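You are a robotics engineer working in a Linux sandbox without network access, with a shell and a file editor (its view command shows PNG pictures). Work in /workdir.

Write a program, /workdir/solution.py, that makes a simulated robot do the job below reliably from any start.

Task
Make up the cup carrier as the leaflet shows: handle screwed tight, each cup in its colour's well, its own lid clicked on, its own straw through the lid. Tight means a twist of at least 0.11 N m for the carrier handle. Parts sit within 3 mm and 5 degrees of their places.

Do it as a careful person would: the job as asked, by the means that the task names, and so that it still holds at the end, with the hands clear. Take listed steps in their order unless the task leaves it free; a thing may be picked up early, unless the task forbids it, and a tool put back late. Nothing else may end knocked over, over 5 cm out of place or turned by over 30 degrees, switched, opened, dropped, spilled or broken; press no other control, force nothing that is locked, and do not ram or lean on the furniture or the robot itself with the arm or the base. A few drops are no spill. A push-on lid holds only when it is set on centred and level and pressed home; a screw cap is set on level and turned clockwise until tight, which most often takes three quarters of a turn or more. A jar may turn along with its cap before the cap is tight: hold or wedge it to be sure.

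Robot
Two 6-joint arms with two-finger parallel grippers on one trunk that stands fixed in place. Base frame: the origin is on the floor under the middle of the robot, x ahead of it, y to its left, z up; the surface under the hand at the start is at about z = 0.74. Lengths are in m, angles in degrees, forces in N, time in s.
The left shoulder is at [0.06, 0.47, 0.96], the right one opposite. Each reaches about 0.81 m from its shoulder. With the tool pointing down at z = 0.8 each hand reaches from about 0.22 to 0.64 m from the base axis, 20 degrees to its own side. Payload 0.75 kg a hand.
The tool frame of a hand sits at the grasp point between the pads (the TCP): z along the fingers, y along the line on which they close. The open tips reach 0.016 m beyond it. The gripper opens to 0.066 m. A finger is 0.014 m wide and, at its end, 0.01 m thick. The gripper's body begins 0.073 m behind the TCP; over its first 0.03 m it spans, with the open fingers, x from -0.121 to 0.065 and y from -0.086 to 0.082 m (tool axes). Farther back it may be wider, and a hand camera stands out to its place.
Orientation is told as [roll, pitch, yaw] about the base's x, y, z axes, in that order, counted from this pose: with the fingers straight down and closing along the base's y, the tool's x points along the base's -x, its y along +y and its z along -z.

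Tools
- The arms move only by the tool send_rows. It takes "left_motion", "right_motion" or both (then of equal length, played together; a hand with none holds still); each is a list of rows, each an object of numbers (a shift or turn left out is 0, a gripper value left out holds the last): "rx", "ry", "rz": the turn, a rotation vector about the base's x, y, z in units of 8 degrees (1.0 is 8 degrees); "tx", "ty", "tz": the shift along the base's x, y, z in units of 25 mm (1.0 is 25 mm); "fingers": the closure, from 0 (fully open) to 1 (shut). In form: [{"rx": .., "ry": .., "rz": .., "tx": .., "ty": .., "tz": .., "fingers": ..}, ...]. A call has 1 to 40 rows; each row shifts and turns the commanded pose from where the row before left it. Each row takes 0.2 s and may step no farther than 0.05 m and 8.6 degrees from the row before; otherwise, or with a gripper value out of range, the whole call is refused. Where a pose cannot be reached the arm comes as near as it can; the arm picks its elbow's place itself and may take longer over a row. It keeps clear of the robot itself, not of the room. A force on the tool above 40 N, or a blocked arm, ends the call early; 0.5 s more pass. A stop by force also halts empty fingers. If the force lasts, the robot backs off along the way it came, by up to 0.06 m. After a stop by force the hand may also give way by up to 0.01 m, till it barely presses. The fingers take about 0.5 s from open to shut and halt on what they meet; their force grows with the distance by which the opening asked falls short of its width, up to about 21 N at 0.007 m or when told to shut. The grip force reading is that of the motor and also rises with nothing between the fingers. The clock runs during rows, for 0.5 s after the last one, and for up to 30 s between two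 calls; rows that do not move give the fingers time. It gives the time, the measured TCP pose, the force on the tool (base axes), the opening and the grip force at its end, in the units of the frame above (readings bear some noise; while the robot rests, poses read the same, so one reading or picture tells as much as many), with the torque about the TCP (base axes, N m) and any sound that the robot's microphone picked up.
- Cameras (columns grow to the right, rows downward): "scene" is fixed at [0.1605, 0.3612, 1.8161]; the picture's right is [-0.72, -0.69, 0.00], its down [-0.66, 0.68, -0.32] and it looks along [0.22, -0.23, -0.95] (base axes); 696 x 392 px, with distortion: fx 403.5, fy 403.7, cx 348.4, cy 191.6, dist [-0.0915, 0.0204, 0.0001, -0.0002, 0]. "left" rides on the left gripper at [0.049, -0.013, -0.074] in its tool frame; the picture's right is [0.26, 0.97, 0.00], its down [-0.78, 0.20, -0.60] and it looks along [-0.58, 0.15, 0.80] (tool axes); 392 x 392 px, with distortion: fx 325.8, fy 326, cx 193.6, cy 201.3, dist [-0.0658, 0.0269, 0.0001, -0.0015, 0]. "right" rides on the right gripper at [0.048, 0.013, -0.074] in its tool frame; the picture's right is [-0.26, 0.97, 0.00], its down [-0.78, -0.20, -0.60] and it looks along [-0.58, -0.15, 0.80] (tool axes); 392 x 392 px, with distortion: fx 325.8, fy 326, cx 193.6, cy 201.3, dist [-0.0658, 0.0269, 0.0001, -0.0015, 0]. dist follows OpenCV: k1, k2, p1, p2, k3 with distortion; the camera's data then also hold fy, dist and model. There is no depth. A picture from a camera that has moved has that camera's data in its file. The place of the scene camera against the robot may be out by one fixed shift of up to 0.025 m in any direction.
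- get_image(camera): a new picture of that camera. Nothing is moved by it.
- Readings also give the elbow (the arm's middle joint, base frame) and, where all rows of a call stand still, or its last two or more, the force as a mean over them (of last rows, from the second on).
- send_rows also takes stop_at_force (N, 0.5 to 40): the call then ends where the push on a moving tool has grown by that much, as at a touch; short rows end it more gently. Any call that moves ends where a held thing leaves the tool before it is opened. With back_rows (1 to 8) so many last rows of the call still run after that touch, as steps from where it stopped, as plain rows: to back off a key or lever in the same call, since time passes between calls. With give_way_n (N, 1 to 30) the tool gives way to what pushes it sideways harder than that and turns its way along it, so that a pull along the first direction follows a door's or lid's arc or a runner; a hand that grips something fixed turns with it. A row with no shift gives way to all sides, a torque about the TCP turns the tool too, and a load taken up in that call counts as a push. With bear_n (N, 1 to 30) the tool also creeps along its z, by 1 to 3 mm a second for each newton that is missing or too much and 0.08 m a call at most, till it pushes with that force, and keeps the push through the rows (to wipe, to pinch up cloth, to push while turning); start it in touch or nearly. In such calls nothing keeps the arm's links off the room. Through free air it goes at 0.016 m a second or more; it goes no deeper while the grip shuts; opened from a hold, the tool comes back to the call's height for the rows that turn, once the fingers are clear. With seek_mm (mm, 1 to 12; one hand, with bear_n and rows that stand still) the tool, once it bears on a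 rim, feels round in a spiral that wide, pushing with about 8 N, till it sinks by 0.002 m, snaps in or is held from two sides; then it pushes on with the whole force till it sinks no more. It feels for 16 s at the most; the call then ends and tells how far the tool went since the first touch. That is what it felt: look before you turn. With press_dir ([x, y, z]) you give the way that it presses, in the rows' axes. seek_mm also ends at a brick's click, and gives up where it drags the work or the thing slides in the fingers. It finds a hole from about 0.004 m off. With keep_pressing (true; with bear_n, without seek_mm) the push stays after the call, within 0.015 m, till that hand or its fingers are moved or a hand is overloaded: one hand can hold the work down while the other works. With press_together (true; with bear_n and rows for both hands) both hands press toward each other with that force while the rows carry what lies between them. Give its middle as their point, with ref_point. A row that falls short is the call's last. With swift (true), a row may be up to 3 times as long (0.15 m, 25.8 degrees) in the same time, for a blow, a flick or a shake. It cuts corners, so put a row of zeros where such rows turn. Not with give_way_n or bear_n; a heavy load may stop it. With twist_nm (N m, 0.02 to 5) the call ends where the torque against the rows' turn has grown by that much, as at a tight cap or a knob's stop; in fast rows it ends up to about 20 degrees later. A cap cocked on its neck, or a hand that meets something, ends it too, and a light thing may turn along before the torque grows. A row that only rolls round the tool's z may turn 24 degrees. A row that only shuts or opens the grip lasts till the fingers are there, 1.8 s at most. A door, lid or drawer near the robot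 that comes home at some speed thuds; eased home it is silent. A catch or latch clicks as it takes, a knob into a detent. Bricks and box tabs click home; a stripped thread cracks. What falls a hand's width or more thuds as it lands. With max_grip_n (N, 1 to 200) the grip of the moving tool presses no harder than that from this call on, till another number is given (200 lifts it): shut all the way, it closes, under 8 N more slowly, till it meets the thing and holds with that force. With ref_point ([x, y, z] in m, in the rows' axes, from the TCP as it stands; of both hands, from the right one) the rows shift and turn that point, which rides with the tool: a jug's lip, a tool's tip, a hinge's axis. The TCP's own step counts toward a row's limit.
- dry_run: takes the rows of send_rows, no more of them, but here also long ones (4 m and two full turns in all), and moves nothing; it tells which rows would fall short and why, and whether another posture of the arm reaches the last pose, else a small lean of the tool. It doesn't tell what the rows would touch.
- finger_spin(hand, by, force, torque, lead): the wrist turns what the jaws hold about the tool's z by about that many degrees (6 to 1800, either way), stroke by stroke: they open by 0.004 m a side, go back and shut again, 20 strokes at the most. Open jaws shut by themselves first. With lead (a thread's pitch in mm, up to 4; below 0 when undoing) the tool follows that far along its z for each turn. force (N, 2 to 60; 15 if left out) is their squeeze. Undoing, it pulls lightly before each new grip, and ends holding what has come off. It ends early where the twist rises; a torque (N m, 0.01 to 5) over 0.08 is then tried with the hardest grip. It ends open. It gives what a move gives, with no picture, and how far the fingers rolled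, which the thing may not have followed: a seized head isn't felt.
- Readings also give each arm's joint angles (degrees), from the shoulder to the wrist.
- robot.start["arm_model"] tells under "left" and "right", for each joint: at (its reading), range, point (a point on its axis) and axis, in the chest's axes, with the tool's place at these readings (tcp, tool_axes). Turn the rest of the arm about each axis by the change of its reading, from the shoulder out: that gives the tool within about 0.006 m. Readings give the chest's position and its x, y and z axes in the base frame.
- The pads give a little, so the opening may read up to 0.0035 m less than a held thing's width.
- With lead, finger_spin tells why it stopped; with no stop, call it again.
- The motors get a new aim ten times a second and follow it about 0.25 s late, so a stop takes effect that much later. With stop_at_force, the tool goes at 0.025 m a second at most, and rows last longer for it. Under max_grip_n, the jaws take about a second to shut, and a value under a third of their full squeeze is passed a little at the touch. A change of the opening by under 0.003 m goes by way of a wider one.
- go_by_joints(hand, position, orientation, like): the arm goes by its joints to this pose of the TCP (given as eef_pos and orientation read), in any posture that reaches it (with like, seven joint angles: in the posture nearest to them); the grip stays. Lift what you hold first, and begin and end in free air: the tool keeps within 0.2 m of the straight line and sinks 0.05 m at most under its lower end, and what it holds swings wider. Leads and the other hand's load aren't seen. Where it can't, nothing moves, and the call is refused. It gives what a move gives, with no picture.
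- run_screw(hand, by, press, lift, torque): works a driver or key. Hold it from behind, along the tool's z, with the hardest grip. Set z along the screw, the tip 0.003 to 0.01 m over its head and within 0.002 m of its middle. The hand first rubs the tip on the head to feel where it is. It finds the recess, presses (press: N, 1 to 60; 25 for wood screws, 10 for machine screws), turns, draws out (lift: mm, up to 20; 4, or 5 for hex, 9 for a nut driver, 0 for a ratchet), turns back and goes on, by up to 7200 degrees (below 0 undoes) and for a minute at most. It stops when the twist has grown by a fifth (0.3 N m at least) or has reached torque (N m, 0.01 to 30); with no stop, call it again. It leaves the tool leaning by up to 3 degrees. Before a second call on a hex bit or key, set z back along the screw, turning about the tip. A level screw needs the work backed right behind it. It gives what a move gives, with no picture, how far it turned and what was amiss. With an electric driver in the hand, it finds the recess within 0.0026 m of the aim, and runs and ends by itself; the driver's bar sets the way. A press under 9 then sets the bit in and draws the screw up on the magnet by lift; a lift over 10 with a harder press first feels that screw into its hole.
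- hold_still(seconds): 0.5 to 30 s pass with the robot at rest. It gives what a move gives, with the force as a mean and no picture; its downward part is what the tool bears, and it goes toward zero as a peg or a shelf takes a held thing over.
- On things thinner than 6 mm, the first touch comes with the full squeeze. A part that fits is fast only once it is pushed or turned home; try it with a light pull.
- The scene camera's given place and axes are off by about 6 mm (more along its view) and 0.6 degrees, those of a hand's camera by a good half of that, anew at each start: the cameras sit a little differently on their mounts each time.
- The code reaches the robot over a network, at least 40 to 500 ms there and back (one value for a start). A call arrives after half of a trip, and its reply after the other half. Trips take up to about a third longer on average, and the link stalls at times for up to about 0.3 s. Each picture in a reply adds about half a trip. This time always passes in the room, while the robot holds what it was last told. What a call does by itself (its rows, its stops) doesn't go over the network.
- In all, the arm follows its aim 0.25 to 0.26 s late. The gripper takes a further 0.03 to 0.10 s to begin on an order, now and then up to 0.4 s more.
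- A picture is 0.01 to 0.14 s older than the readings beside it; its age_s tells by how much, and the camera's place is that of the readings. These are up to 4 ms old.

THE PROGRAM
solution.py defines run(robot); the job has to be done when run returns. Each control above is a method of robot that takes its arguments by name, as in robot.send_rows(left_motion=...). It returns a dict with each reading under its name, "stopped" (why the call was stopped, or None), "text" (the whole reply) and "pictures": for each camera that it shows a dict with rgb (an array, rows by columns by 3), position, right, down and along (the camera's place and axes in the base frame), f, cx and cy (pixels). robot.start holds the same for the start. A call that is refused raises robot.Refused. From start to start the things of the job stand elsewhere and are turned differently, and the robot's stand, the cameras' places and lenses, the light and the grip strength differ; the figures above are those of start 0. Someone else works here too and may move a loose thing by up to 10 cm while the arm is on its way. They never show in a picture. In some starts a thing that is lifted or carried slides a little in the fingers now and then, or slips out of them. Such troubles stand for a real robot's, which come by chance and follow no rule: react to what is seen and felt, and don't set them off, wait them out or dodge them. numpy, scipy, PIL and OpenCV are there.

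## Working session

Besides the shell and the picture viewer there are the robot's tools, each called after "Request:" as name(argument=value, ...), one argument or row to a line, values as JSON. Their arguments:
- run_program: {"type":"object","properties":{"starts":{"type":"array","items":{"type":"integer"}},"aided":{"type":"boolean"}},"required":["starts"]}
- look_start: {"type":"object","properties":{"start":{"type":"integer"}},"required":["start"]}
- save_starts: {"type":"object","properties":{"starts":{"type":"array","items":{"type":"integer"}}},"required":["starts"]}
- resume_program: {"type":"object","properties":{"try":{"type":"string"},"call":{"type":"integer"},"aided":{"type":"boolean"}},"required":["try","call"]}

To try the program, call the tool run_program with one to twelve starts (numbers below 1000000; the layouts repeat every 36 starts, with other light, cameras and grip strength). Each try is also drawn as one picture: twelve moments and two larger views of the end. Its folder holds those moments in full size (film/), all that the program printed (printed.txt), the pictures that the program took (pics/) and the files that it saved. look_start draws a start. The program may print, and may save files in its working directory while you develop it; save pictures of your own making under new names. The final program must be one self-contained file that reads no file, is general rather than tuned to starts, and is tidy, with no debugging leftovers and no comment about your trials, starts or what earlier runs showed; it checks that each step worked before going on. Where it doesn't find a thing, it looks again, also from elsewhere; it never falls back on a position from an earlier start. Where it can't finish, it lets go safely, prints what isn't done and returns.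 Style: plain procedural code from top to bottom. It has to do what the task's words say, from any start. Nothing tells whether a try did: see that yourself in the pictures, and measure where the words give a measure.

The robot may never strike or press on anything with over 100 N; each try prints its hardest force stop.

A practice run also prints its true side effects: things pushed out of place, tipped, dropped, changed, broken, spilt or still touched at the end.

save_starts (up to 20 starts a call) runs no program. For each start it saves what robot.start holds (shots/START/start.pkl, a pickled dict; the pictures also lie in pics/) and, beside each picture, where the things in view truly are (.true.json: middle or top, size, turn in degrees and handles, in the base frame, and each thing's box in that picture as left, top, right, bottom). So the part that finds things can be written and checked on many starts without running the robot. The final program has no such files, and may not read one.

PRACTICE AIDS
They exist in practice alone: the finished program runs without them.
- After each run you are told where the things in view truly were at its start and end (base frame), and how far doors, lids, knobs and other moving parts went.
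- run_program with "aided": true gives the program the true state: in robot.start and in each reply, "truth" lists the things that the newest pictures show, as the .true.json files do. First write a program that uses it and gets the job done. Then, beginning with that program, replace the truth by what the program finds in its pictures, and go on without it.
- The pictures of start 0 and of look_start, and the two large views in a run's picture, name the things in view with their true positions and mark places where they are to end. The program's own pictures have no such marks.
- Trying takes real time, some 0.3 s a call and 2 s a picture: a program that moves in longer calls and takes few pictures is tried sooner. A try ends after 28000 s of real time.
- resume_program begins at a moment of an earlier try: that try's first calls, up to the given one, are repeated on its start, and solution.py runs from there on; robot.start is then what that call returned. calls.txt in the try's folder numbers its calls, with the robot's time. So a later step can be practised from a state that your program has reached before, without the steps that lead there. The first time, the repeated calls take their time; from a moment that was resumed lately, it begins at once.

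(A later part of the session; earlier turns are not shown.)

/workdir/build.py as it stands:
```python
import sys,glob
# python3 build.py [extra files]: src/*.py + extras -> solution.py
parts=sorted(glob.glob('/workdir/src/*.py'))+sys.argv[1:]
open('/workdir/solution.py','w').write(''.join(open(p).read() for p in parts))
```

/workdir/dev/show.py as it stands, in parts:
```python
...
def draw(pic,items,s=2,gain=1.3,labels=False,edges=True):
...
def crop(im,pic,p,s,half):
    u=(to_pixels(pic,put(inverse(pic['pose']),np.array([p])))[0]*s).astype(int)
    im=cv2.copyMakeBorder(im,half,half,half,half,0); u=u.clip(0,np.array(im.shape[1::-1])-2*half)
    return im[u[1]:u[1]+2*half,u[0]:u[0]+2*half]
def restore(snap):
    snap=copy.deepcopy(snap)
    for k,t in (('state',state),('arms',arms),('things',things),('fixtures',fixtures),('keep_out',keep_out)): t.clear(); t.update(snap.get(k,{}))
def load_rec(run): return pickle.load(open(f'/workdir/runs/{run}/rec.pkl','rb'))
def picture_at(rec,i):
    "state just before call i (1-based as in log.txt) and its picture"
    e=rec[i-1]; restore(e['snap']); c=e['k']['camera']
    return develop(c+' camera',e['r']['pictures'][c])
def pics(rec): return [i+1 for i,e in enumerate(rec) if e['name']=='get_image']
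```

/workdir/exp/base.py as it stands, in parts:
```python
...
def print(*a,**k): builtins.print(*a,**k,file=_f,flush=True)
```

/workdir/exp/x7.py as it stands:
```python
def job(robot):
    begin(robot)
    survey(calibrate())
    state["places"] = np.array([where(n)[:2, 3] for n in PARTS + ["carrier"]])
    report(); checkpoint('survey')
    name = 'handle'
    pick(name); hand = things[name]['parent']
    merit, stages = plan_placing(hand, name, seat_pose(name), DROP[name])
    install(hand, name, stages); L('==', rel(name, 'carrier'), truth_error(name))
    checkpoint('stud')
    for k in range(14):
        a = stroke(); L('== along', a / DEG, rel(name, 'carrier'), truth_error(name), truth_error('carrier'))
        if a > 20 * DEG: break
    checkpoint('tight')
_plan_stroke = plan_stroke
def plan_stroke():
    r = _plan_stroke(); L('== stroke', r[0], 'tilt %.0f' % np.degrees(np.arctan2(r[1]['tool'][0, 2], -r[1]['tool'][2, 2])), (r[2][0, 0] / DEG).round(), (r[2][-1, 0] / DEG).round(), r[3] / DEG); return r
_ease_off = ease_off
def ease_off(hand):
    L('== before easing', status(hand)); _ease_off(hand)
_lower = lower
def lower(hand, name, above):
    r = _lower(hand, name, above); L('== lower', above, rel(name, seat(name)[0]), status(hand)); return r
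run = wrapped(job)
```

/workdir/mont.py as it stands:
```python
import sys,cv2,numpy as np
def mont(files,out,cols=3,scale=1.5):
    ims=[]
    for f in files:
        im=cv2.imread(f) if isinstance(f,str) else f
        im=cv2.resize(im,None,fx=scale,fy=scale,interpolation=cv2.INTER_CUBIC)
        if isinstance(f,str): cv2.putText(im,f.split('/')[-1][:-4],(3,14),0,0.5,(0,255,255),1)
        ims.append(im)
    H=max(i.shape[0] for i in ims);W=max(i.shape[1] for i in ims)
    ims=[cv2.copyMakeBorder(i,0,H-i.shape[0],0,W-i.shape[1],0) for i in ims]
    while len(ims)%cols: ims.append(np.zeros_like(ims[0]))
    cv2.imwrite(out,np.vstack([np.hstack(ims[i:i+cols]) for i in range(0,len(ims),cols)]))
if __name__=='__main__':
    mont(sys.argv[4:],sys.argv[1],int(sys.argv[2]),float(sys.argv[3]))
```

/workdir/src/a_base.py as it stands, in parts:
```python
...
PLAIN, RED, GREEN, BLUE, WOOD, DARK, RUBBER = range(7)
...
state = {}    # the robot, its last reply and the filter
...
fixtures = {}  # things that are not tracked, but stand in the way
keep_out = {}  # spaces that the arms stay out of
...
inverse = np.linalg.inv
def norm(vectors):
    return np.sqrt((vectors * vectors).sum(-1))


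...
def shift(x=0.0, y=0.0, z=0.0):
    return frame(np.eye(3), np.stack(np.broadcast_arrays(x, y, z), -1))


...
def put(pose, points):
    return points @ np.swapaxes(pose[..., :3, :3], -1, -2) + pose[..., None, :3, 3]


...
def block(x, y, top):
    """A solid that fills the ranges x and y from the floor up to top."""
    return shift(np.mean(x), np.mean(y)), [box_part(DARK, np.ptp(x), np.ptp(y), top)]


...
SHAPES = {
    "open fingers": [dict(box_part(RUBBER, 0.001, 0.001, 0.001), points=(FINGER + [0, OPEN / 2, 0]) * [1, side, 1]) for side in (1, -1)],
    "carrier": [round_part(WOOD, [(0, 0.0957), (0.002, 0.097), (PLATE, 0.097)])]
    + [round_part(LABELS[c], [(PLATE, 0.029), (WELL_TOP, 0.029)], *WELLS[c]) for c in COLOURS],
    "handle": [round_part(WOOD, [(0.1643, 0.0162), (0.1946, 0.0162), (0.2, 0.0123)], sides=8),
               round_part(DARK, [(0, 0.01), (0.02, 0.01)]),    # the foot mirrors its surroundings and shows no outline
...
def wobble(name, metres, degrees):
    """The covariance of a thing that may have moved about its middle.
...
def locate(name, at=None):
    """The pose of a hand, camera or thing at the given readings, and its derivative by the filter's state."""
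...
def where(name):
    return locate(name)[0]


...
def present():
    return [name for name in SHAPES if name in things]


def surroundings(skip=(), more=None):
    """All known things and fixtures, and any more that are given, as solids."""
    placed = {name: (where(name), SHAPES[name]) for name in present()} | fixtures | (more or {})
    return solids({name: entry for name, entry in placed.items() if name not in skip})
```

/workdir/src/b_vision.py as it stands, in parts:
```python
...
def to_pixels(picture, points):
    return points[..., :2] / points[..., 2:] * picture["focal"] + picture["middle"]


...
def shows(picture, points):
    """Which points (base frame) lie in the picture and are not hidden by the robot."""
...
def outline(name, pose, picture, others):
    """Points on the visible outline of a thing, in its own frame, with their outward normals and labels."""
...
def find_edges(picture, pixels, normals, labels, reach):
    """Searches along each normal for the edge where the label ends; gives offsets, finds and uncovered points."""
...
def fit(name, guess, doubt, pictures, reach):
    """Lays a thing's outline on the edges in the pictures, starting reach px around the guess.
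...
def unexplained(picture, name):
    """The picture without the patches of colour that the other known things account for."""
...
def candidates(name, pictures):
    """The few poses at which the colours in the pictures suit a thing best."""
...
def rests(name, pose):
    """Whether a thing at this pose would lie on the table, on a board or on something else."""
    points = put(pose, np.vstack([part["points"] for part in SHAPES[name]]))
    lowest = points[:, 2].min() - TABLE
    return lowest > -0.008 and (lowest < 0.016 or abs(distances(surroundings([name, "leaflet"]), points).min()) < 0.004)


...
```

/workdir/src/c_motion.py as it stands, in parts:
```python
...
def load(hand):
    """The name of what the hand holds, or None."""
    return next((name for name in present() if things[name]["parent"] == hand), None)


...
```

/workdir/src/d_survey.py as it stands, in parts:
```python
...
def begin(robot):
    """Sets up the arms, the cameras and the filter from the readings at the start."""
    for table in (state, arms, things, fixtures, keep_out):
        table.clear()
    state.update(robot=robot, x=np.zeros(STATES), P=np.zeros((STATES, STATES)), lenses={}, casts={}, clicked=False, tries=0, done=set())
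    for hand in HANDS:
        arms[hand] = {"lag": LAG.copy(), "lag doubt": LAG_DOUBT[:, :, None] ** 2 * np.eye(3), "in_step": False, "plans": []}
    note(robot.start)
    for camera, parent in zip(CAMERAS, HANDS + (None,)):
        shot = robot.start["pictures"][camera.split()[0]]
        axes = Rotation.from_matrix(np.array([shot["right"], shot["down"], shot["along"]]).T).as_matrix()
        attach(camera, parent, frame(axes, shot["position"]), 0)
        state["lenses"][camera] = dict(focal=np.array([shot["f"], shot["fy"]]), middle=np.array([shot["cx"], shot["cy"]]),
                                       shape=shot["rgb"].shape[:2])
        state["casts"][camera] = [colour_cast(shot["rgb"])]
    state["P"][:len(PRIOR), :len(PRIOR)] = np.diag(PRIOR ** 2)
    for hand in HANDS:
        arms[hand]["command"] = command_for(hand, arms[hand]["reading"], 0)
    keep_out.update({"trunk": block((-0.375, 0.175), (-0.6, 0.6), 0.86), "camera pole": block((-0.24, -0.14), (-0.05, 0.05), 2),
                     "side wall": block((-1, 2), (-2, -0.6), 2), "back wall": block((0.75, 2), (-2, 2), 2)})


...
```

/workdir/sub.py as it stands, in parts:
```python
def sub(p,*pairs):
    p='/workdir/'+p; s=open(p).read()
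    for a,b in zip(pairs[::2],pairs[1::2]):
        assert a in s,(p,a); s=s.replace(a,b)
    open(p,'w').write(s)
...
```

```bash
cd /workdir; cat sub.py; ls runs | tail -8; ls dev
```

```text
def sub(p,*pairs):
    p='/workdir/'+p; s=open(p).read()
    for a,b in zip(pairs[::2],pairs[1::2]):
        assert a in s,(p,a); s=s.replace(a,b)
    open(p,'w').write(s)
def between(p,a,b,new):
    p='/workdir/'+p; s=open(p).read(); i=s.index(a); j=s.index(b,i) if b else len(s)
    open(p,'w').write(s[:i]+new+s[j:])
015_start0
016_start0
017_start0
018_start0
019_start0
020_start0
021_start0
021_start14
cal1.pkl
mock.py
show.py
t1.py
t10.py
t11.py
t12.py
t13.py
t14.py
t15.py
t16.py
t17.py
t18.py
t19.py
t2.py
t20.py
t21.py
t22.py
t23.py
t24.py
t25.py
t26.py
t3.py
t30.py
t31.py
t32.py
t33.py
t4.py
t5.py
t6.py
v1.py
vis0.py
wrap.py
```

View /workdir/start0/pics/000_scene.png

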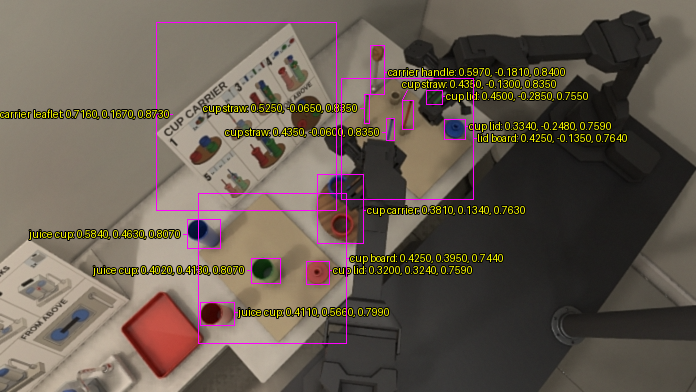

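```bash
cd /workdir; python3 - <<'E'
from sub import *
sub('src/d_survey.py','''    keep_out.update({"trunk": block((-0.375, 0.175), (-0.6, 0.6), 0.86), "camera pole": block((-0.24, -0.14), (-0.05, 0.05), 2),
                     "side wall"''','''    fixtures["trunk"] = block((-0.375, 0.175), (-0.6, 0.6), 0.86)
    keep_out.update({"camera pole": block((-0.24, -0.14), (-0.05, 0.05), 2),
                     "side wall"''')
E
python3 build.py dev/wrap.py exp/x7.py
```

```text
(no output)
```

Request:
run_program(
  starts=[0,14],
  aided=true,
)

```text
start 0: the program ran to its end; ended at 299 s after 90 calls; force stops 0; side effects: none; picture: runs/022_start0/film.png
truly, at the start (base frame, m): cup carrier middle [0.381, 0.134, 0.763], turned -100.0 degrees; juice cup middle [0.411, 0.566, 0.799], turned 2.0 degrees; cup straw middle [0.435, -0.13, 0.835], turned -90.0 degrees; juice cup middle [0.402, 0.413, 0.807], turned -179.0 degrees; cup straw middle [0.525, -0.065, 0.835], turned -90.0 degrees; juice cup middle [0.584, 0.463, 0.807], turned -105.0 degrees; cup straw middle [0.435, -0.06, 0.835], turned -90.0 degrees; carrier handle middle [0.597, -0.181, 0.84], turned 1.0 degrees; cup lid middle [0.32, 0.324, 0.759], turned 33.0 degrees; cup lid middle [0.45, -0.285, 0.755], turned 115.0 degrees; cup lid middle [0.334, -0.248, 0.759], turned -80.0 degrees; lid board middle [0.425, -0.135, 0.764], turned -90.0 degrees; cup board middle [0.425, 0.395, 0.744], turned -90.0 degrees; carrier leaflet middle [0.716, 0.167, 0.873], turned -89.0 degrees
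truly, at the end (base frame, m): cup carrier middle [0.381, 0.134, 0.763], turned -100.0 degrees; juice cup middle [0.411, 0.566, 0.799], turned 2.0 degrees; cup straw middle [0.435, -0.13, 0.835], turned -90.0 degrees; juice cup middle [0.402, 0.413, 0.807], turned -179.0 degrees; cup straw middle [0.525, -0.065, 0.835], turned -90.0 degrees; juice cup middle [0.584, 0.463, 0.807], turned -105.0 degrees; cup straw middle [0.435, -0.06, 0.835], turned -90.0 degrees; carrier handle middle [0.597, -0.181, 0.84], turned 1.0 degrees; cup lid middle [0.32, 0.324, 0.759], turned 33.0 degrees; cup lid middle [0.45, -0.285, 0.755], turned 115.0 degrees; cup lid middle [0.334, -0.248, 0.759], turned -80.0 degrees; cup board middle [0.425, 0.395, 0.744], turned -90.0 degrees
Traceback (most recent call last):
  File "solution.py", line 1761, in run
    try: job(_Robot(robot))
         ~~~^^^^^^^^^^^^^^^
  File "solution.py", line 1789, in job
    state["places"] = np.array([where(n)[:2, 3] for n in PARTS + ["carrier"]])
                                ~~~~~^^^
  File "solution.py", line 307, in where
    return locate(name)[0]
           ~~~~~~^^^^^^
  File "solution.py", line 300, in locate
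    parent, derivative = locate(things[name]["parent"], at)
                                ~~~~~~^^^^^^
KeyError: 'red straw'

start 14: the program ran to its end; ended at 471 s after 201 calls; force stops 0; side effects: none; picture: runs/022_start14/film.png
truly, at the start (base frame, m): cup carrier middle [0.588, 0.027, 0.763], turned 172.0 degrees; juice cup middle [0.655, 0.483, 0.778], turned -173.0 degrees; cup straw middle [0.539, -0.229, 0.835], turned -86.0 degrees; juice cup middle [0.558, 0.19, 0.807], turned -74.0 degrees; cup straw middle [0.625, -0.158, 0.835], turned -86.0 degrees; juice cup middle [0.644, 0.229, 0.807], turned 96.0 degrees; cup straw middle [0.535, -0.159, 0.835], turned -86.0 degrees; carrier handle middle [0.561, -0.34, 0.848], turned 120.0 degrees; cup lid middle [0.42, 0.264, 0.759], turned 131.0 degrees; cup lid middle [0.388, -0.16, 0.759], turned -154.0 degrees; cup lid middle [0.469, -0.336, 0.759], turned 99.0 degrees; lid board middle [0.53, -0.235, 0.764], turned -86.0 degrees; fresh cartridge middle [0.59, 0.818, 0.825], turned -90.0 degrees; filter hood middle [0.59, 0.855, 0.839], turned -90.0 degrees; scrap tray middle [0.585, 0.61, 0.755], turned -90.0 degrees; fresh cartridge middle [0.59, 0.892, 0.825], turned -90.0 degrees
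truly, at the end (base frame, m): cup carrier middle [0.587, 0.029, 0.763], turned 173.0 degrees; juice cup middle [0.655, 0.483, 0.778], turned -173.0 degrees; cup straw middle [0.539, -0.229, 0.835], turned -86.0 degrees; juice cup middle [0.558, 0.19, 0.807], turned -74.0 degrees; cup straw middle [0.625, -0.158, 0.835], turned -86.0 degrees; juice cup middle [0.644, 0.229, 0.807], turned 96.0 degrees; cup straw middle [0.535, -0.159, 0.835], turned -86.0 degrees; carrier handle middle [0.587, 0.029, 0.857], turned -53.0 degrees; cup lid middle [0.42, 0.264, 0.759], turned 131.0 degrees; cup lid middle [0.388, -0.16, 0.759], turned -154.0 degrees; cup lid middle [0.469, -0.336, 0.759], turned 99.0 degrees; carrier leaflet middle [0.81, 0.03, 0.873], turned -90.0 degrees; cup board middle [0.523, 0.291, 0.744], turned -95.0 degrees; lid board middle [0.53, -0.235, 0.764], turned -86.0 degrees
Traceback (most recent call last):
  File "solution.py", line 1761, in run
    try: job(_Robot(robot))
         ~~~^^^^^^^^^^^^^^^
  File "solution.py", line 1797, in job
    a = stroke(); L('== along', a / DEG, rel(name, 'carrier'), truth_error(name), truth_error('carrier'))
  File "solution.py", line 1685, in stroke
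    close_on(hand, "handle", grip, chain[0])
    ~~~~~~~~^^^^^^^^^^^^^^^^^^^^^^^^^^^^^^^^
  File "solution.py", line 1532, in close_on
    raise Setback(f"the {name} is not where it was")
<run_path>.Setback: the handle is not where it was
```

```bash
cd /workdir; grep "==\|HEARD\|STOP\|Error\|Setb\|ARMPRESS\|CHECK" runs/022_start14/log.txt | cut -c1-220; tail -42 runs/022_start14/log.txt | head -16 | cut -c1-200; echo; tail -13 runs/022_start0/log.txt | cut -c1-200; cat dev/v1.py dev/show.py dev/t25.py
```

```text
[58 158s] CHECKPOINT survey call 58
[78 217s] == lower 0.005500000000000001 handle in carrier: [-4.9  2.4 28.4] tilt 1.2 right gap 30.3 grip 33.3 F [-0.7, -1.3, 4.1] T [-0.23, 0.12, -0.05]
[79 219s] == lower 0.0025000000000000005 handle in carrier: [-6.7  1.3 28.5] tilt 1.1 right gap 30.3 grip 33.2 F [-3.1, -5.2, 6.4] T [-0.27, -0.05, -0.16]
[80 221s] == lower 0.0245 handle in carrier: [ 1.2  3.  29.2] tilt 0.8 right gap 30.3 grip 33.1 F [4.3, 6.4, -2.2] T [-0.05, -0.06, 0.0]
[88 236s] == lower 0.005500000000000001 handle in carrier: [-3.4 -1.4 28.8] tilt 0.7 right gap 30.1 grip 33.1 F [-2.0, -2.2, 2.8] T [-0.06, -0.13, -0.15]
[89 237s] == lower 0.0025000000000000005 handle in carrier: [-4.  -3.2 28.7] tilt 1.0 right gap 30.0 grip 32.8 F [-1.8, -3.8, 5.3] T [0.12, -0.19, 0.2]
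[90 239s] == lower 0.0245 handle in carrier: [ 2.   1.7 29.2] tilt 0.7 right gap 29.9 grip 32.8 F [3.8, 5.3, -4.1] T [0.13, 0.05, 0.17]
[98 256s] == lower 0.005500000000000001 handle in carrier: [ 0.1  0.3 22.7] tilt 0.2 right gap 29.6 grip 32.8 F [-3.7, -4.5, -0.4] T [0.05, -0.13, 0.12]
[99 258s] == before easing right gap 29.3 grip 32.8 F [2.6, 2.9, 2.6] T [-0.32, -0.14, -0.14]
[107 273s] == handle in carrier: [-0.6  1.3 18.1] tilt 0.5 [597.5  25.6 858. ] err [ 9.5 -1.4  0. ] tilt 0.2/0 yaw -175.0 age 0
[107 273s] CHECKPOINT stud call 107
[107 273s] == stroke left tilt 45 [-45.  50.  45.  26.  47. -38.] [-34.  51.  43. -28.  49.  41.] 45.0
[119 298s] == before easing left gap 28.9 grip 33.1 F [-7.2, 4.0, 2.0] T [-0.47, -0.17, 0.12]
[125 310s] == along 0.4747681518136537 handle in carrier: [-0.7  1.  17.8] tilt 0.5 [599.6  27.1 858. ] err [11.6 -0.9 -0. ] tilt 0.4/0 yaw 140.0 age 0 [599.3  27.6 763.1] err [11.3 -0.4  0.1] tilt 0.3/0 yaw 172.0 age 0
[125 310s] == stroke left tilt 45 [-45.  50.  44.  26.  48. -39.] [-34.  50.  44. -27.  48.  39.] 45.0
[137 332s] == before easing left gap 29.2 grip 33.1 F [5.5, -5.2, 5.0] T [-0.26, 0.07, 0.08]
[143 345s] == along -0.01122719653919071 handle in carrier: [-1.9 -0.3 17.3] tilt 0.9 [598.8  27.3 857.3] err [10.8 -0.7 -0.7] tilt 0.6/0 yaw 96.0 age 0 [598.   27.  763.1] err [10.  -1.   0.1] tilt 0.4/0 yaw 172.0 age 0
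[143 345s] == stroke left tilt 45 [-45.  50.  45.  27.  47. -40.] [-34.  50.  45. -27.  47.  40.] 45.0
[155 367s] == before easing left gap 29.2 grip 33.0 F [-1.8, 0.2, 3.0] T [-0.4, -0.03, 0.03]
[161 379s] == along -0.35071372852241633 handle in carrier: [-2.1 -0.8 17. ] tilt 0.9 [599.2  28.5 856.9] err [11.2 -0.5 -0.1] tilt 0.7/0 yaw 51.0 age 0 [598.3  28.  762.9] err [10.3 -1.  -0.1] tilt 0.3/0 yaw 173.0 age 0
[161 380s] == stroke left tilt 45 [-45.  50.  44.  29.  48. -42.] [-34.  49.  46. -26.  45.  38.] 45.0
[170 398s] == before easing left gap 29.2 grip 33.1 F [-4.4, 1.2, 3.2] T [-0.32, -0.32, 0.16]
[176 409s] == along 0.4077562453898914 handle in carrier: [-1.7 -1.  16.8] tilt 0.8 [598.8  28.6 856.7] err [11.8 -0.4 -0.3] tilt 0.5/0 yaw 7.0 age 0 [597.8  27.8 762.9] err [10.8 -1.2 -0.1] tilt 0.4/0 yaw 173.0 age 0
[176 409s] == stroke left tilt 45 [-45.  51.  43.  29.  49. -43.] [-31.  58.  30. -34.  61.  52.] 59.99999999999999
[187 429s] == before easing left gap 28.8 grip 32.7 F [-3.5, 0.8, 5.1] T [-0.46, -0.1, 0.09]
[193 440s] == along -0.05793822628215201 handle in carrier: [-1.4 -1.3 16.8] tilt 0.8 [598.2  29.1 856.9] err [11.2  0.1 -0.1] tilt 0.6/0 yaw -53.0 age 0 [597.7  28.3 763.1] err [10.7 -0.7  0.1] tilt 0.3/0 yaw 173.0 age 
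[193 440s] == stroke left tilt 90 [-53.  57.  60. -71. -57.  58.] [-31.  49.  77.  44. -44. -34.] 59.99999999999999
    a = stroke(); L('== along', a / DEG, rel(name, 'carrier'), truth_error(name), truth_error('carrier'))
    raise Setback(f"the {name} is not where it was")
<run_path>.Setback: the handle is not where it was
[201 456s] CHECKPOINT end call 201
[186 424s]   fingers 0 left gap 28.8 grip 32.3 F [7.2, -8.9, 2.3] T [0.18, 0.4, 0.09]
[187 429s]   move left 14 err [-1.47 -7.09 18.21] dq [-0.41 -0.87 -0.87 -0.82 -0.25 -0.73] q [-32.  57.  30. -33.  61.  51.] F [-3.5, 0.8, 5.1]
[187 429s] == before easing left gap 28.8 grip 32.7 F [-3.5, 0.8, 5.1] T [-0.46, -0.1, 0.09]
[189 431s]   fingers 0.055999999999999994 left gap 56.0 grip 0.0 F [9.2, -6.0, -0.7] T [-0.01, -0.01, 0.02]
[190 433s]   move left 8 err [-0.3  -0.62 -4.1 ] dq [-0.11  0.1   0.53 -0.   -0.51 -0.22] q [-28.  43.  48. -36.  59.  56.] F [13.4, -5.8, 1.4]
[192 439s]   move right 17 err [-2.64  2.53  1.07] dq [ 0.38 -0.18  0.17  0.31 -0.14  0.24] q [ 37.  29.  98.  50.  33. -21.] F [-0.5, -0.8, -0.7]
[193 440s]     obs right carrier True 0.76/256 [597.7  28.3 763.1] err [10.7 -0.7  0.1] tilt 0.3/0 yaw 173.0 age 0
[193 440s] == along -0.05793822628215201 handle in carrier: [-1.4 -1.3 16.8] tilt 0.8 [598.2  29.1 856.9] err [11.2  0.1 -0.1] tilt 0.6/0 yaw -53.0 age 0 [597.7  28.3 763.1] err [10.7 -0.7  0.1] tilt 
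[193 440s] == stroke left tilt 90 [-53.  57.  60. -71. -57.  58.] [-31.  49.  77.  44. -44. -34.] 59.99999999999999
[194 445s]   move right 17 err [-0.54  0.87  0.39] dq [ 0.34 -0.19  0.07 -0.12 -0.05  0.09] q [  5. -35. 115.  -0.  85.   0.] F [-1.4, -0.1, -2.4]
[195 445s]   fingers 0.055999999999999994 left gap 56.0 grip 0.0 F [4.3, -2.6, 0.8] T [0.07, 0.01, 0.01]
[196 449s]   move left 21 err [-0.72  1.33 -0.89] dq [-0.06 -0.11  0.16 -0.55 -0.14  0.27] q [-59.  49.  76. -71. -65.  51.] F [-2.5, 5.1, 1.3]
[197 451s]     obs left  handle True 0.55/100 [597.4  29.2 857.4] err [10.4  0.2  0.4] tilt 0.3/0 yaw -53.0 age 0
[198 453s]   move left 5 err [0.71 1.84 0.71] dq [ 0.1  -0.09  0.03 -0.19 -0.21  0.26] q [-55.  53.  67. -71. -61.  55.] F [2.6, -4.5, -0.8]
[199 454s]   move left 1 err [0.51 1.81 0.66] dq [ 0.09 -0.1   0.12 -0.08 -0.24 -0.12] q [-55.  53.  67. -71. -61.  55.] F [0.6, -0.9, -1.5]
[200 455s]   move left 1 err [0.6  1.42 0.39] dq [ 0.1  -0.11  0.11 -0.09 -0.07  0.27] q [-55.  53.  67. -71. -61.  55.] F [-1.9, 2.1, -1.0]


[90 268s]    carrier None [384.7 134.5 763.3] err [3.7 0.5 0.3] tilt 0.1/0 yaw -100.0 age 0
[90 268s]    handle None [ 602.2 -182.1  842.5] err [ 5.2 -1.1  2.5] tilt 0.5/0 yaw 1.0 age 0
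[90 268s]    tray None [488.8 716.  755.4] err [3.8 6.  0.4] tilt 0.3/0 yaw -90.0 age 9
[90 268s]    red cup None [413.8 570.6 797.4] err [ 2.8  4.6 -1.6] tilt 0.2/0 yaw 2.0 age 0
[90 268s]    red lid None [322.8 326.  759. ] err [ 2.8  2.  -0. ] tilt 1.5/0 yaw 33.0 age 0
[90 268s]    green cup None [405.1 416.2 806. ] err [ 3.1  3.2 -1. ] tilt 0.5/0 yaw -179.0 age 0
[90 268s]    green lid None [ 454.7 -286.5  755.8] err [ 4.7 -1.5  0.8] tilt 7.2/8 yaw 115.0 age 0
[90 268s]    green straw None [529.6 -65.6 836.7] err [ 4.6 -0.6  1.7] tilt 0.4/0 yaw -90.0 age 0
[90 268s]    blue cup None [588.4 466.9 806.9] err [ 4.4  3.9 -0.1] tilt 0.3/0 yaw -105.0 age 0
[90 268s]    blue lid None [ 338.3 -250.3  759.3] err [ 4.3 -2.3  0.3] tilt 1.4/0 yaw -80.0 age 0
[90 268s]    blue straw None [439.1 -60.6 836.5] err [ 4.1 -0.6  1.5] tilt 0.3/0 yaw -90.0 age 0
[90 268s] CHECKPOINT end call 90
from show import *
# usage: v1.py run scale cols [labels] idx...
run=sys.argv[1]; sc=float(sys.argv[2]); cols=int(sys.argv[3]); a=sys.argv[4:]
lab='l' in a; raw='r' in a; a=[int(x) for x in a if x not in 'lr']
rec=load_rec(run); ims=[]
for i in a or pics(rec):
    pic=picture_at(rec,i); before=[(n,where(n)) for n in present()]
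    for n in present(): observe(n,pic)
    pic['pose']=locate(pic['camera'],pic['at'])[0]
    im=draw(pic,[] if raw else [(n,where(n)) for n in present()],sc); cv2.putText(im,str(i)+pic['camera'][0],(3,16),0,.6,(0,255,255),2); ims.append(im)
    if lab: ims.append(draw(pic,[],sc,labels=True))
mont(ims,'/workdir/v/a.png',cols,1)
import sys,pickle,time,os,copy
os.chdir('/tmp'); sys.path.insert(0,'/workdir')
import numpy as np, cv2
import solution as S
from solution import *
from mont import mont
PAL=np.array([[128,128,128],[0,0,255],[0,255,0],[255,0,0],[0,140,200],[0,0,0]],np.uint8)
def draw(pic,items,s=2,gain=1.3,labels=False,edges=True):
    im=PAL[pic['labels']] if labels else (pic['rgb']*gain).clip(0,255).astype(np.uint8)[:,:,::-1]
    im=cv2.resize(im,None,fx=s,fy=s,interpolation=cv2.INTER_NEAREST if labels else cv2.INTER_CUBIC)
    for name,T in items:
        P,n,l=outline(name,T,pic,surroundings([name]))
        if not len(P): continue
        uv=to_pixels(pic,put(inverse(pic['pose'])@T,P)); off,found,bare=find_edges(pic,uv,n,l,2.5)
        for u,o,f,b in zip(uv,off,found,bare):
            c=(255,255,0) if not b else (0,255,255) if f and abs(o)<1 else (255,0,255)
            cv2.circle(im,tuple(((u+.5)*s-.5).round().astype(int)),1,c,-1)
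    return im
def crop(im,pic,p,s,half):
    u=(to_pixels(pic,put(inverse(pic['pose']),np.array([p])))[0]*s).astype(int)
    im=cv2.copyMakeBorder(im,half,half,half,half,0); u=u.clip(0,np.array(im.shape[1::-1])-2*half)
    return im[u[1]:u[1]+2*half,u[0]:u[0]+2*half]
def restore(snap):
    snap=copy.deepcopy(snap)
    for k,t in (('state',state),('arms',arms),('things',things),('fixtures',fixtures),('keep_out',keep_out)): t.clear(); t.update(snap.get(k,{}))
def load_rec(run): return pickle.load(open(f'/workdir/runs/{run}/rec.pkl','rb'))
def picture_at(rec,i):
    "state just before call i (1-based as in log.txt) and its picture"
    e=rec[i-1]; restore(e['snap']); c=e['k']['camera']
    return develop(c+' camera',e['r']['pictures'][c])
def pics(rec): return [i+1 for i,e in enumerate(rec) if e['name']=='get_image']
from t17 import *
for k,run in enumerate(sys.argv[1:]):
    P,tr,snap=pickle.load(open('/tmp/%s.pkl'%run,'rb')); restore(snap)
    for p in P: p['pose']=locate(p['camera'],p['at'])[0]
    for h in HANDS: arms[h]['plans']=[]
    state['tries']=0; note_leaflet(P); note_rack(); state['unknown']={}; print({k: v[0][:3, 3].round(3) for k, v in fixtures.items()})
    for n in PARTS:
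        if n not in things: continue
        t=time.time()
        try:
            hand,grip,q=plan_pick(n); T=grip['tool']
            print(n,hand,'h %.3f tilt %.0f'%(put(T,np.array([[.003,0,.008]]))[0,2],np.degrees(np.arctan2(T[0,2],-T[2,2]))),(q[0]/DEG).round(),'%.1fs'%(time.time()-t),{h:v.max().round(1) for h,v in grip_values(n).items()})
        except Setback as e: print(n,e)
        if n in things and seat(n)[0] in things: attach(n,seat(n)[0],seat_pose(n),spread(.001,1))
```

```bash
cd /workdir; python3 build.py; cd dev; cat > t34.py <<'E'
from show import *
rec=load_rec(sys.argv[1]); name=sys.argv[2]
idx=pics(rec); print(idx)
P=[picture_at(rec,i) for i in idx]
restore(rec[-1]['snap'])
for p in P: p['pose']=locate(p['camera'],p['at'])[0]
pickle.dump((P,None,rec[-1]['snap']),open('/tmp/%s.pkl'%sys.argv[1],'wb'))
U=[unexplained(p,name) for p in P]
for rep in range(2):
  for g in candidates(name,U):
    mid=(g@SHAPES[name][0]['centre'])[None,:3,3]
    showing=sorted([p for p in U if shows(p,mid)[0]],key=lambda p:norm(p['pose'][:3,3]-mid[0]))[:5]
    pose=fit(name,g,wobble(name,.005,6),showing,7)['pose']
    rs=[fit(name,pose,wobble(name,.003,1),[p],5) for p in showing]
    print((mid*1e3).round(), (pose@SHAPES[name][0]['centre'])[:3,3].round(3), pose[:3,2].round(2), [(round(float(r['share']),2),int(r['seen'])) for r in rs], rests(name,pose))
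  print()
E
python3 t34.py 022_start0 "red straw"; python3 v1.py 022_start14 2 2 197 201
```

```text
[7, 9, 11, 13, 15, 17, 20, 23, 25, 27, 29, 31, 34, 37, 40, 42, 44, 47, 50, 52, 54, 56, 58, 60, 62, 64, 66, 69, 71, 73, 75, 77, 79, 81, 84, 86, 88, 90]
[[ 440. -130.  837.]] [ 0.439 -0.13   0.832] [0.01 0.   1.  ] [(0.45, 40), (0.5, 46), (0.07, 27), (0.31, 26), (0.56, 18)] True

[[ 439. -129.  835.]] [ 0.439 -0.13   0.831] [0.01 0.   1.  ] [(0.41, 39), (0.51, 45), (0.04, 26), (0.3, 27), (0.71, 17)] True
[[498. 834. 823.]] [0.501 0.834 0.823] [-0.28 -0.43  0.86] [(0.04, 46), (0.07, 40), (1.0, 5), (0.8, 5), (0.8, 5)] True
```

View /workdir/v/a.png

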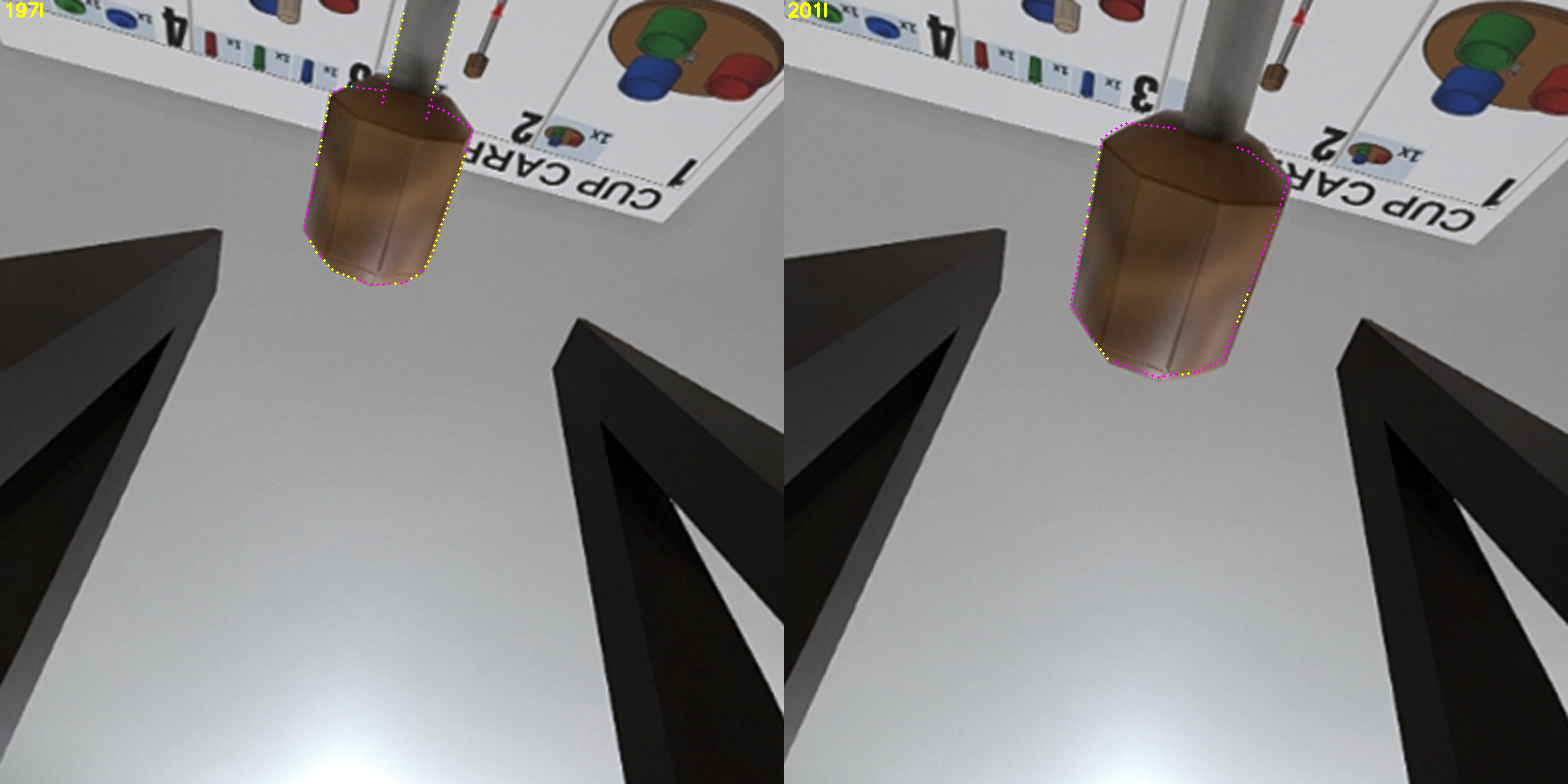

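```bash
cd /workdir/dev; cat > t35.py <<'E'
from show import *
P,_,snap=pickle.load(open('/tmp/022_start0.pkl','rb')); restore(snap)
name='red straw'; T=shift(0.439,-0.13,0.8365-0.0875); mid=np.array([[0.439,-0.13,0.86]])
showing=sorted([p for p in P if shows(p,mid)[0]],key=lambda p:norm(p['pose'][:3,3]-mid[0]))[:5]
ims=[crop(draw(p,[(name,T)],2),p,mid[0],2,150) for p in showing]+[crop(draw(p,[],2,labels=True),p,mid[0],2,150) for p in showing]
mont(ims,'/workdir/v/a.png',5,1)
print({k:np.median(v,0).round(2) for k,v in state['casts'].items()})
for p in showing:
    u=to_pixels(p,put(inverse(p['pose']),mid))[0].round().astype(int); print(p['camera'],p['rgb'][u[1],u[0]-6:u[0]+7:2].round().astype(int).tolist())
E
python3 t35.py
```

```text
{'left camera': array([ 0.04, -0.11]), 'right camera': array([ 0.05, -0.13]), 'scene camera': array([ 0.07, -0.12])}
right camera [[94, 55, 45], [92, 53, 44], [90, 52, 43], [91, 54, 44], [96, 58, 49], [101, 66, 55], [119, 95, 83]]
right camera [[127, 109, 99], [63, 25, 15], [77, 28, 22], [80, 27, 21], [87, 29, 23], [93, 35, 26], [122, 85, 74]]
right camera [[73, 28, 20], [74, 28, 20], [75, 28, 21], [78, 30, 22], [77, 31, 22], [76, 29, 22], [77, 29, 22]]
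right camera [[81, 42, 34], [75, 26, 19], [81, 29, 22], [84, 31, 23], [83, 30, 24], [77, 27, 20], [76, 31, 21]]
right camera [[108, 56, 45], [111, 58, 46], [110, 56, 46], [113, 57, 48], [114, 57, 48], [116, 58, 48], [115, 56, 47]]
```

View /workdir/v/a.png

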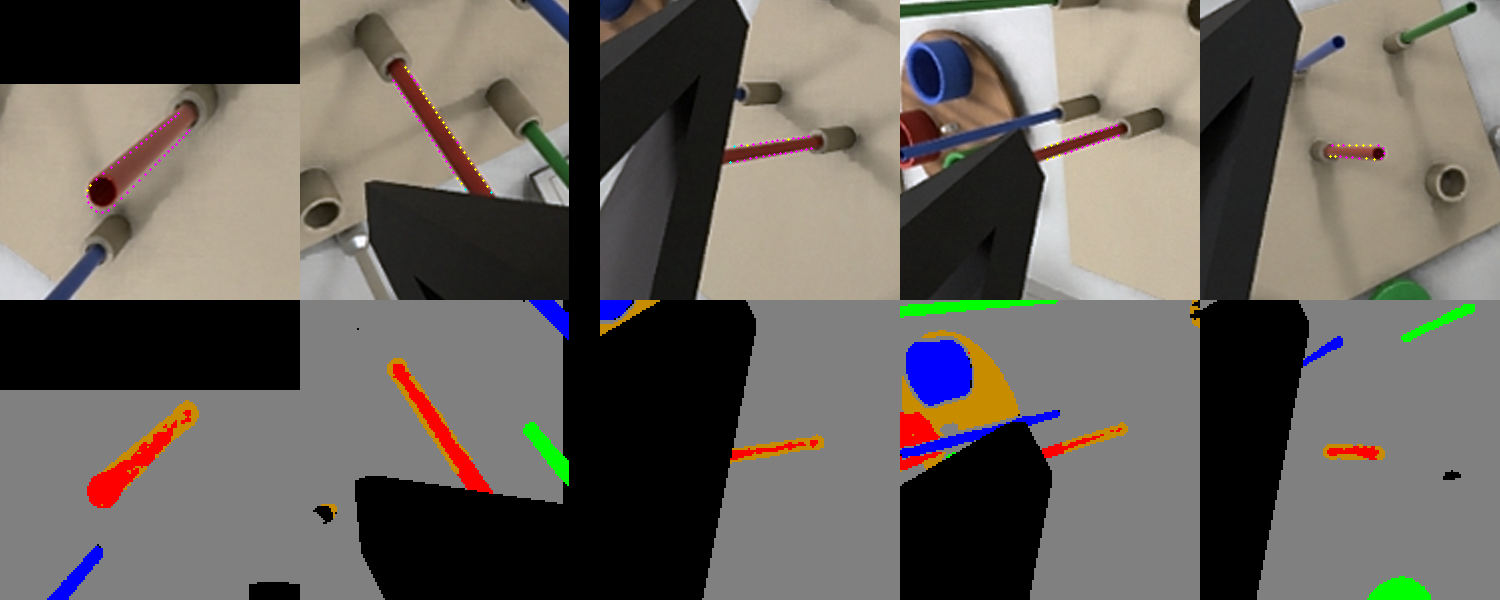

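```bash
cd /workdir/dev; ls /tmp/*.pkl; ls ../runs/*/rec.pkl | tr '\n' ' '; cat > t36.py <<'E'
from show import *
import glob
W=500
ims=[]
for f in sorted(glob.glob('/tmp/010_*.pkl'))+['/tmp/022_start0.pkl']:
    P,_,snap=pickle.load(open(f,'rb')); restore(snap)
    im=np.zeros((W,W,3),np.float32)
    for p in P:
        p['pose']=locate(p['camera'],p['at'])[0]
        sm=cv2.GaussianBlur(p['rgb'],(0,0),.6).clip(0)+4
        r,b=np.log(sm[...,0]/sm[...,1]),np.log(sm[...,2]/sm[...,1])
        for n in present():
            pts,nr,lb=outline(n,locate(n,p['at'])[0],p,surroundings([n]))
            if not len(pts) or n=='tray': continue
            uv=to_pixels(p,put(inverse(p['pose'])@where(n),pts))
            off,found,bare=find_edges(p,uv,nr,lb,2.5)
            u=(uv-nr*1.5).round().astype(int)
            for l,ch in ((RED,2),(WOOD,1),(BLUE,0),(GREEN,0)):
                k=(lb==l)&bare
                x=((r[u[k,1],u[k,0]]+1)/2.4*W).astype(int).clip(0,W-1); y=((1.1-b[u[k,1],u[k,0]])/2.4*W).astype(int).clip(0,W-1)
                np.add.at(im[...,ch],(y,x),1)
    im=(np.log1p(cv2.GaussianBlur(im,(0,0),1)*4)*130).clip(0,255).astype(np.uint8)
    def px(r,b): return (int((r+1)/2.4*W),int((1.1-b)/2.4*W))
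    for a,b_ in (((.25,-.1025),(1.4,-.482)),((-1,0),(1.4,0)),((0,-2),(0,2)),((.17,-.12),(.17,-1)),((.25,-.1),(.25,.5)),((-.17,-.1),(-.17,-1)),((-.17,-.1),(-1,-.1)),((.1,.22),(-1,.22))): cv2.line(im,px(*a),px(*b_),(160,160,160),1)
    cv2.line(im,px(.25,-.17),px(1.4,-.8),(0,255,255),1)
    ims.append(im)
mont(ims,'/workdir/v/a.png',3,1)
E
python3 t36.py
```

```text
/tmp/010_start0.pkl
/tmp/010_start18.pkl
/tmp/022_start0.pkl
/tmp/car.pkl
../runs/009_start0/rec.pkl ../runs/009_start18/rec.pkl ../runs/010_start0/rec.pkl ../runs/010_start18/rec.pkl ../runs/012_start0/rec.pkl ../runs/012_start18/rec.pkl ../runs/013_start0/rec.pkl ../runs/014_start0/rec.pkl ../runs/015_start0/rec.pkl ../runs/016_start0/rec.pkl ../runs/017_start0/rec.pkl ../runs/018_start0/rec.pkl ../runs/019_start0/rec.pkl ../runs/020_start0/rec.pkl ../runs/021_start0/rec.pkl ../runs/021_start14/rec.pkl ../runs/022_start0/rec.pkl ../runs/022_start14/rec.pkl 
```

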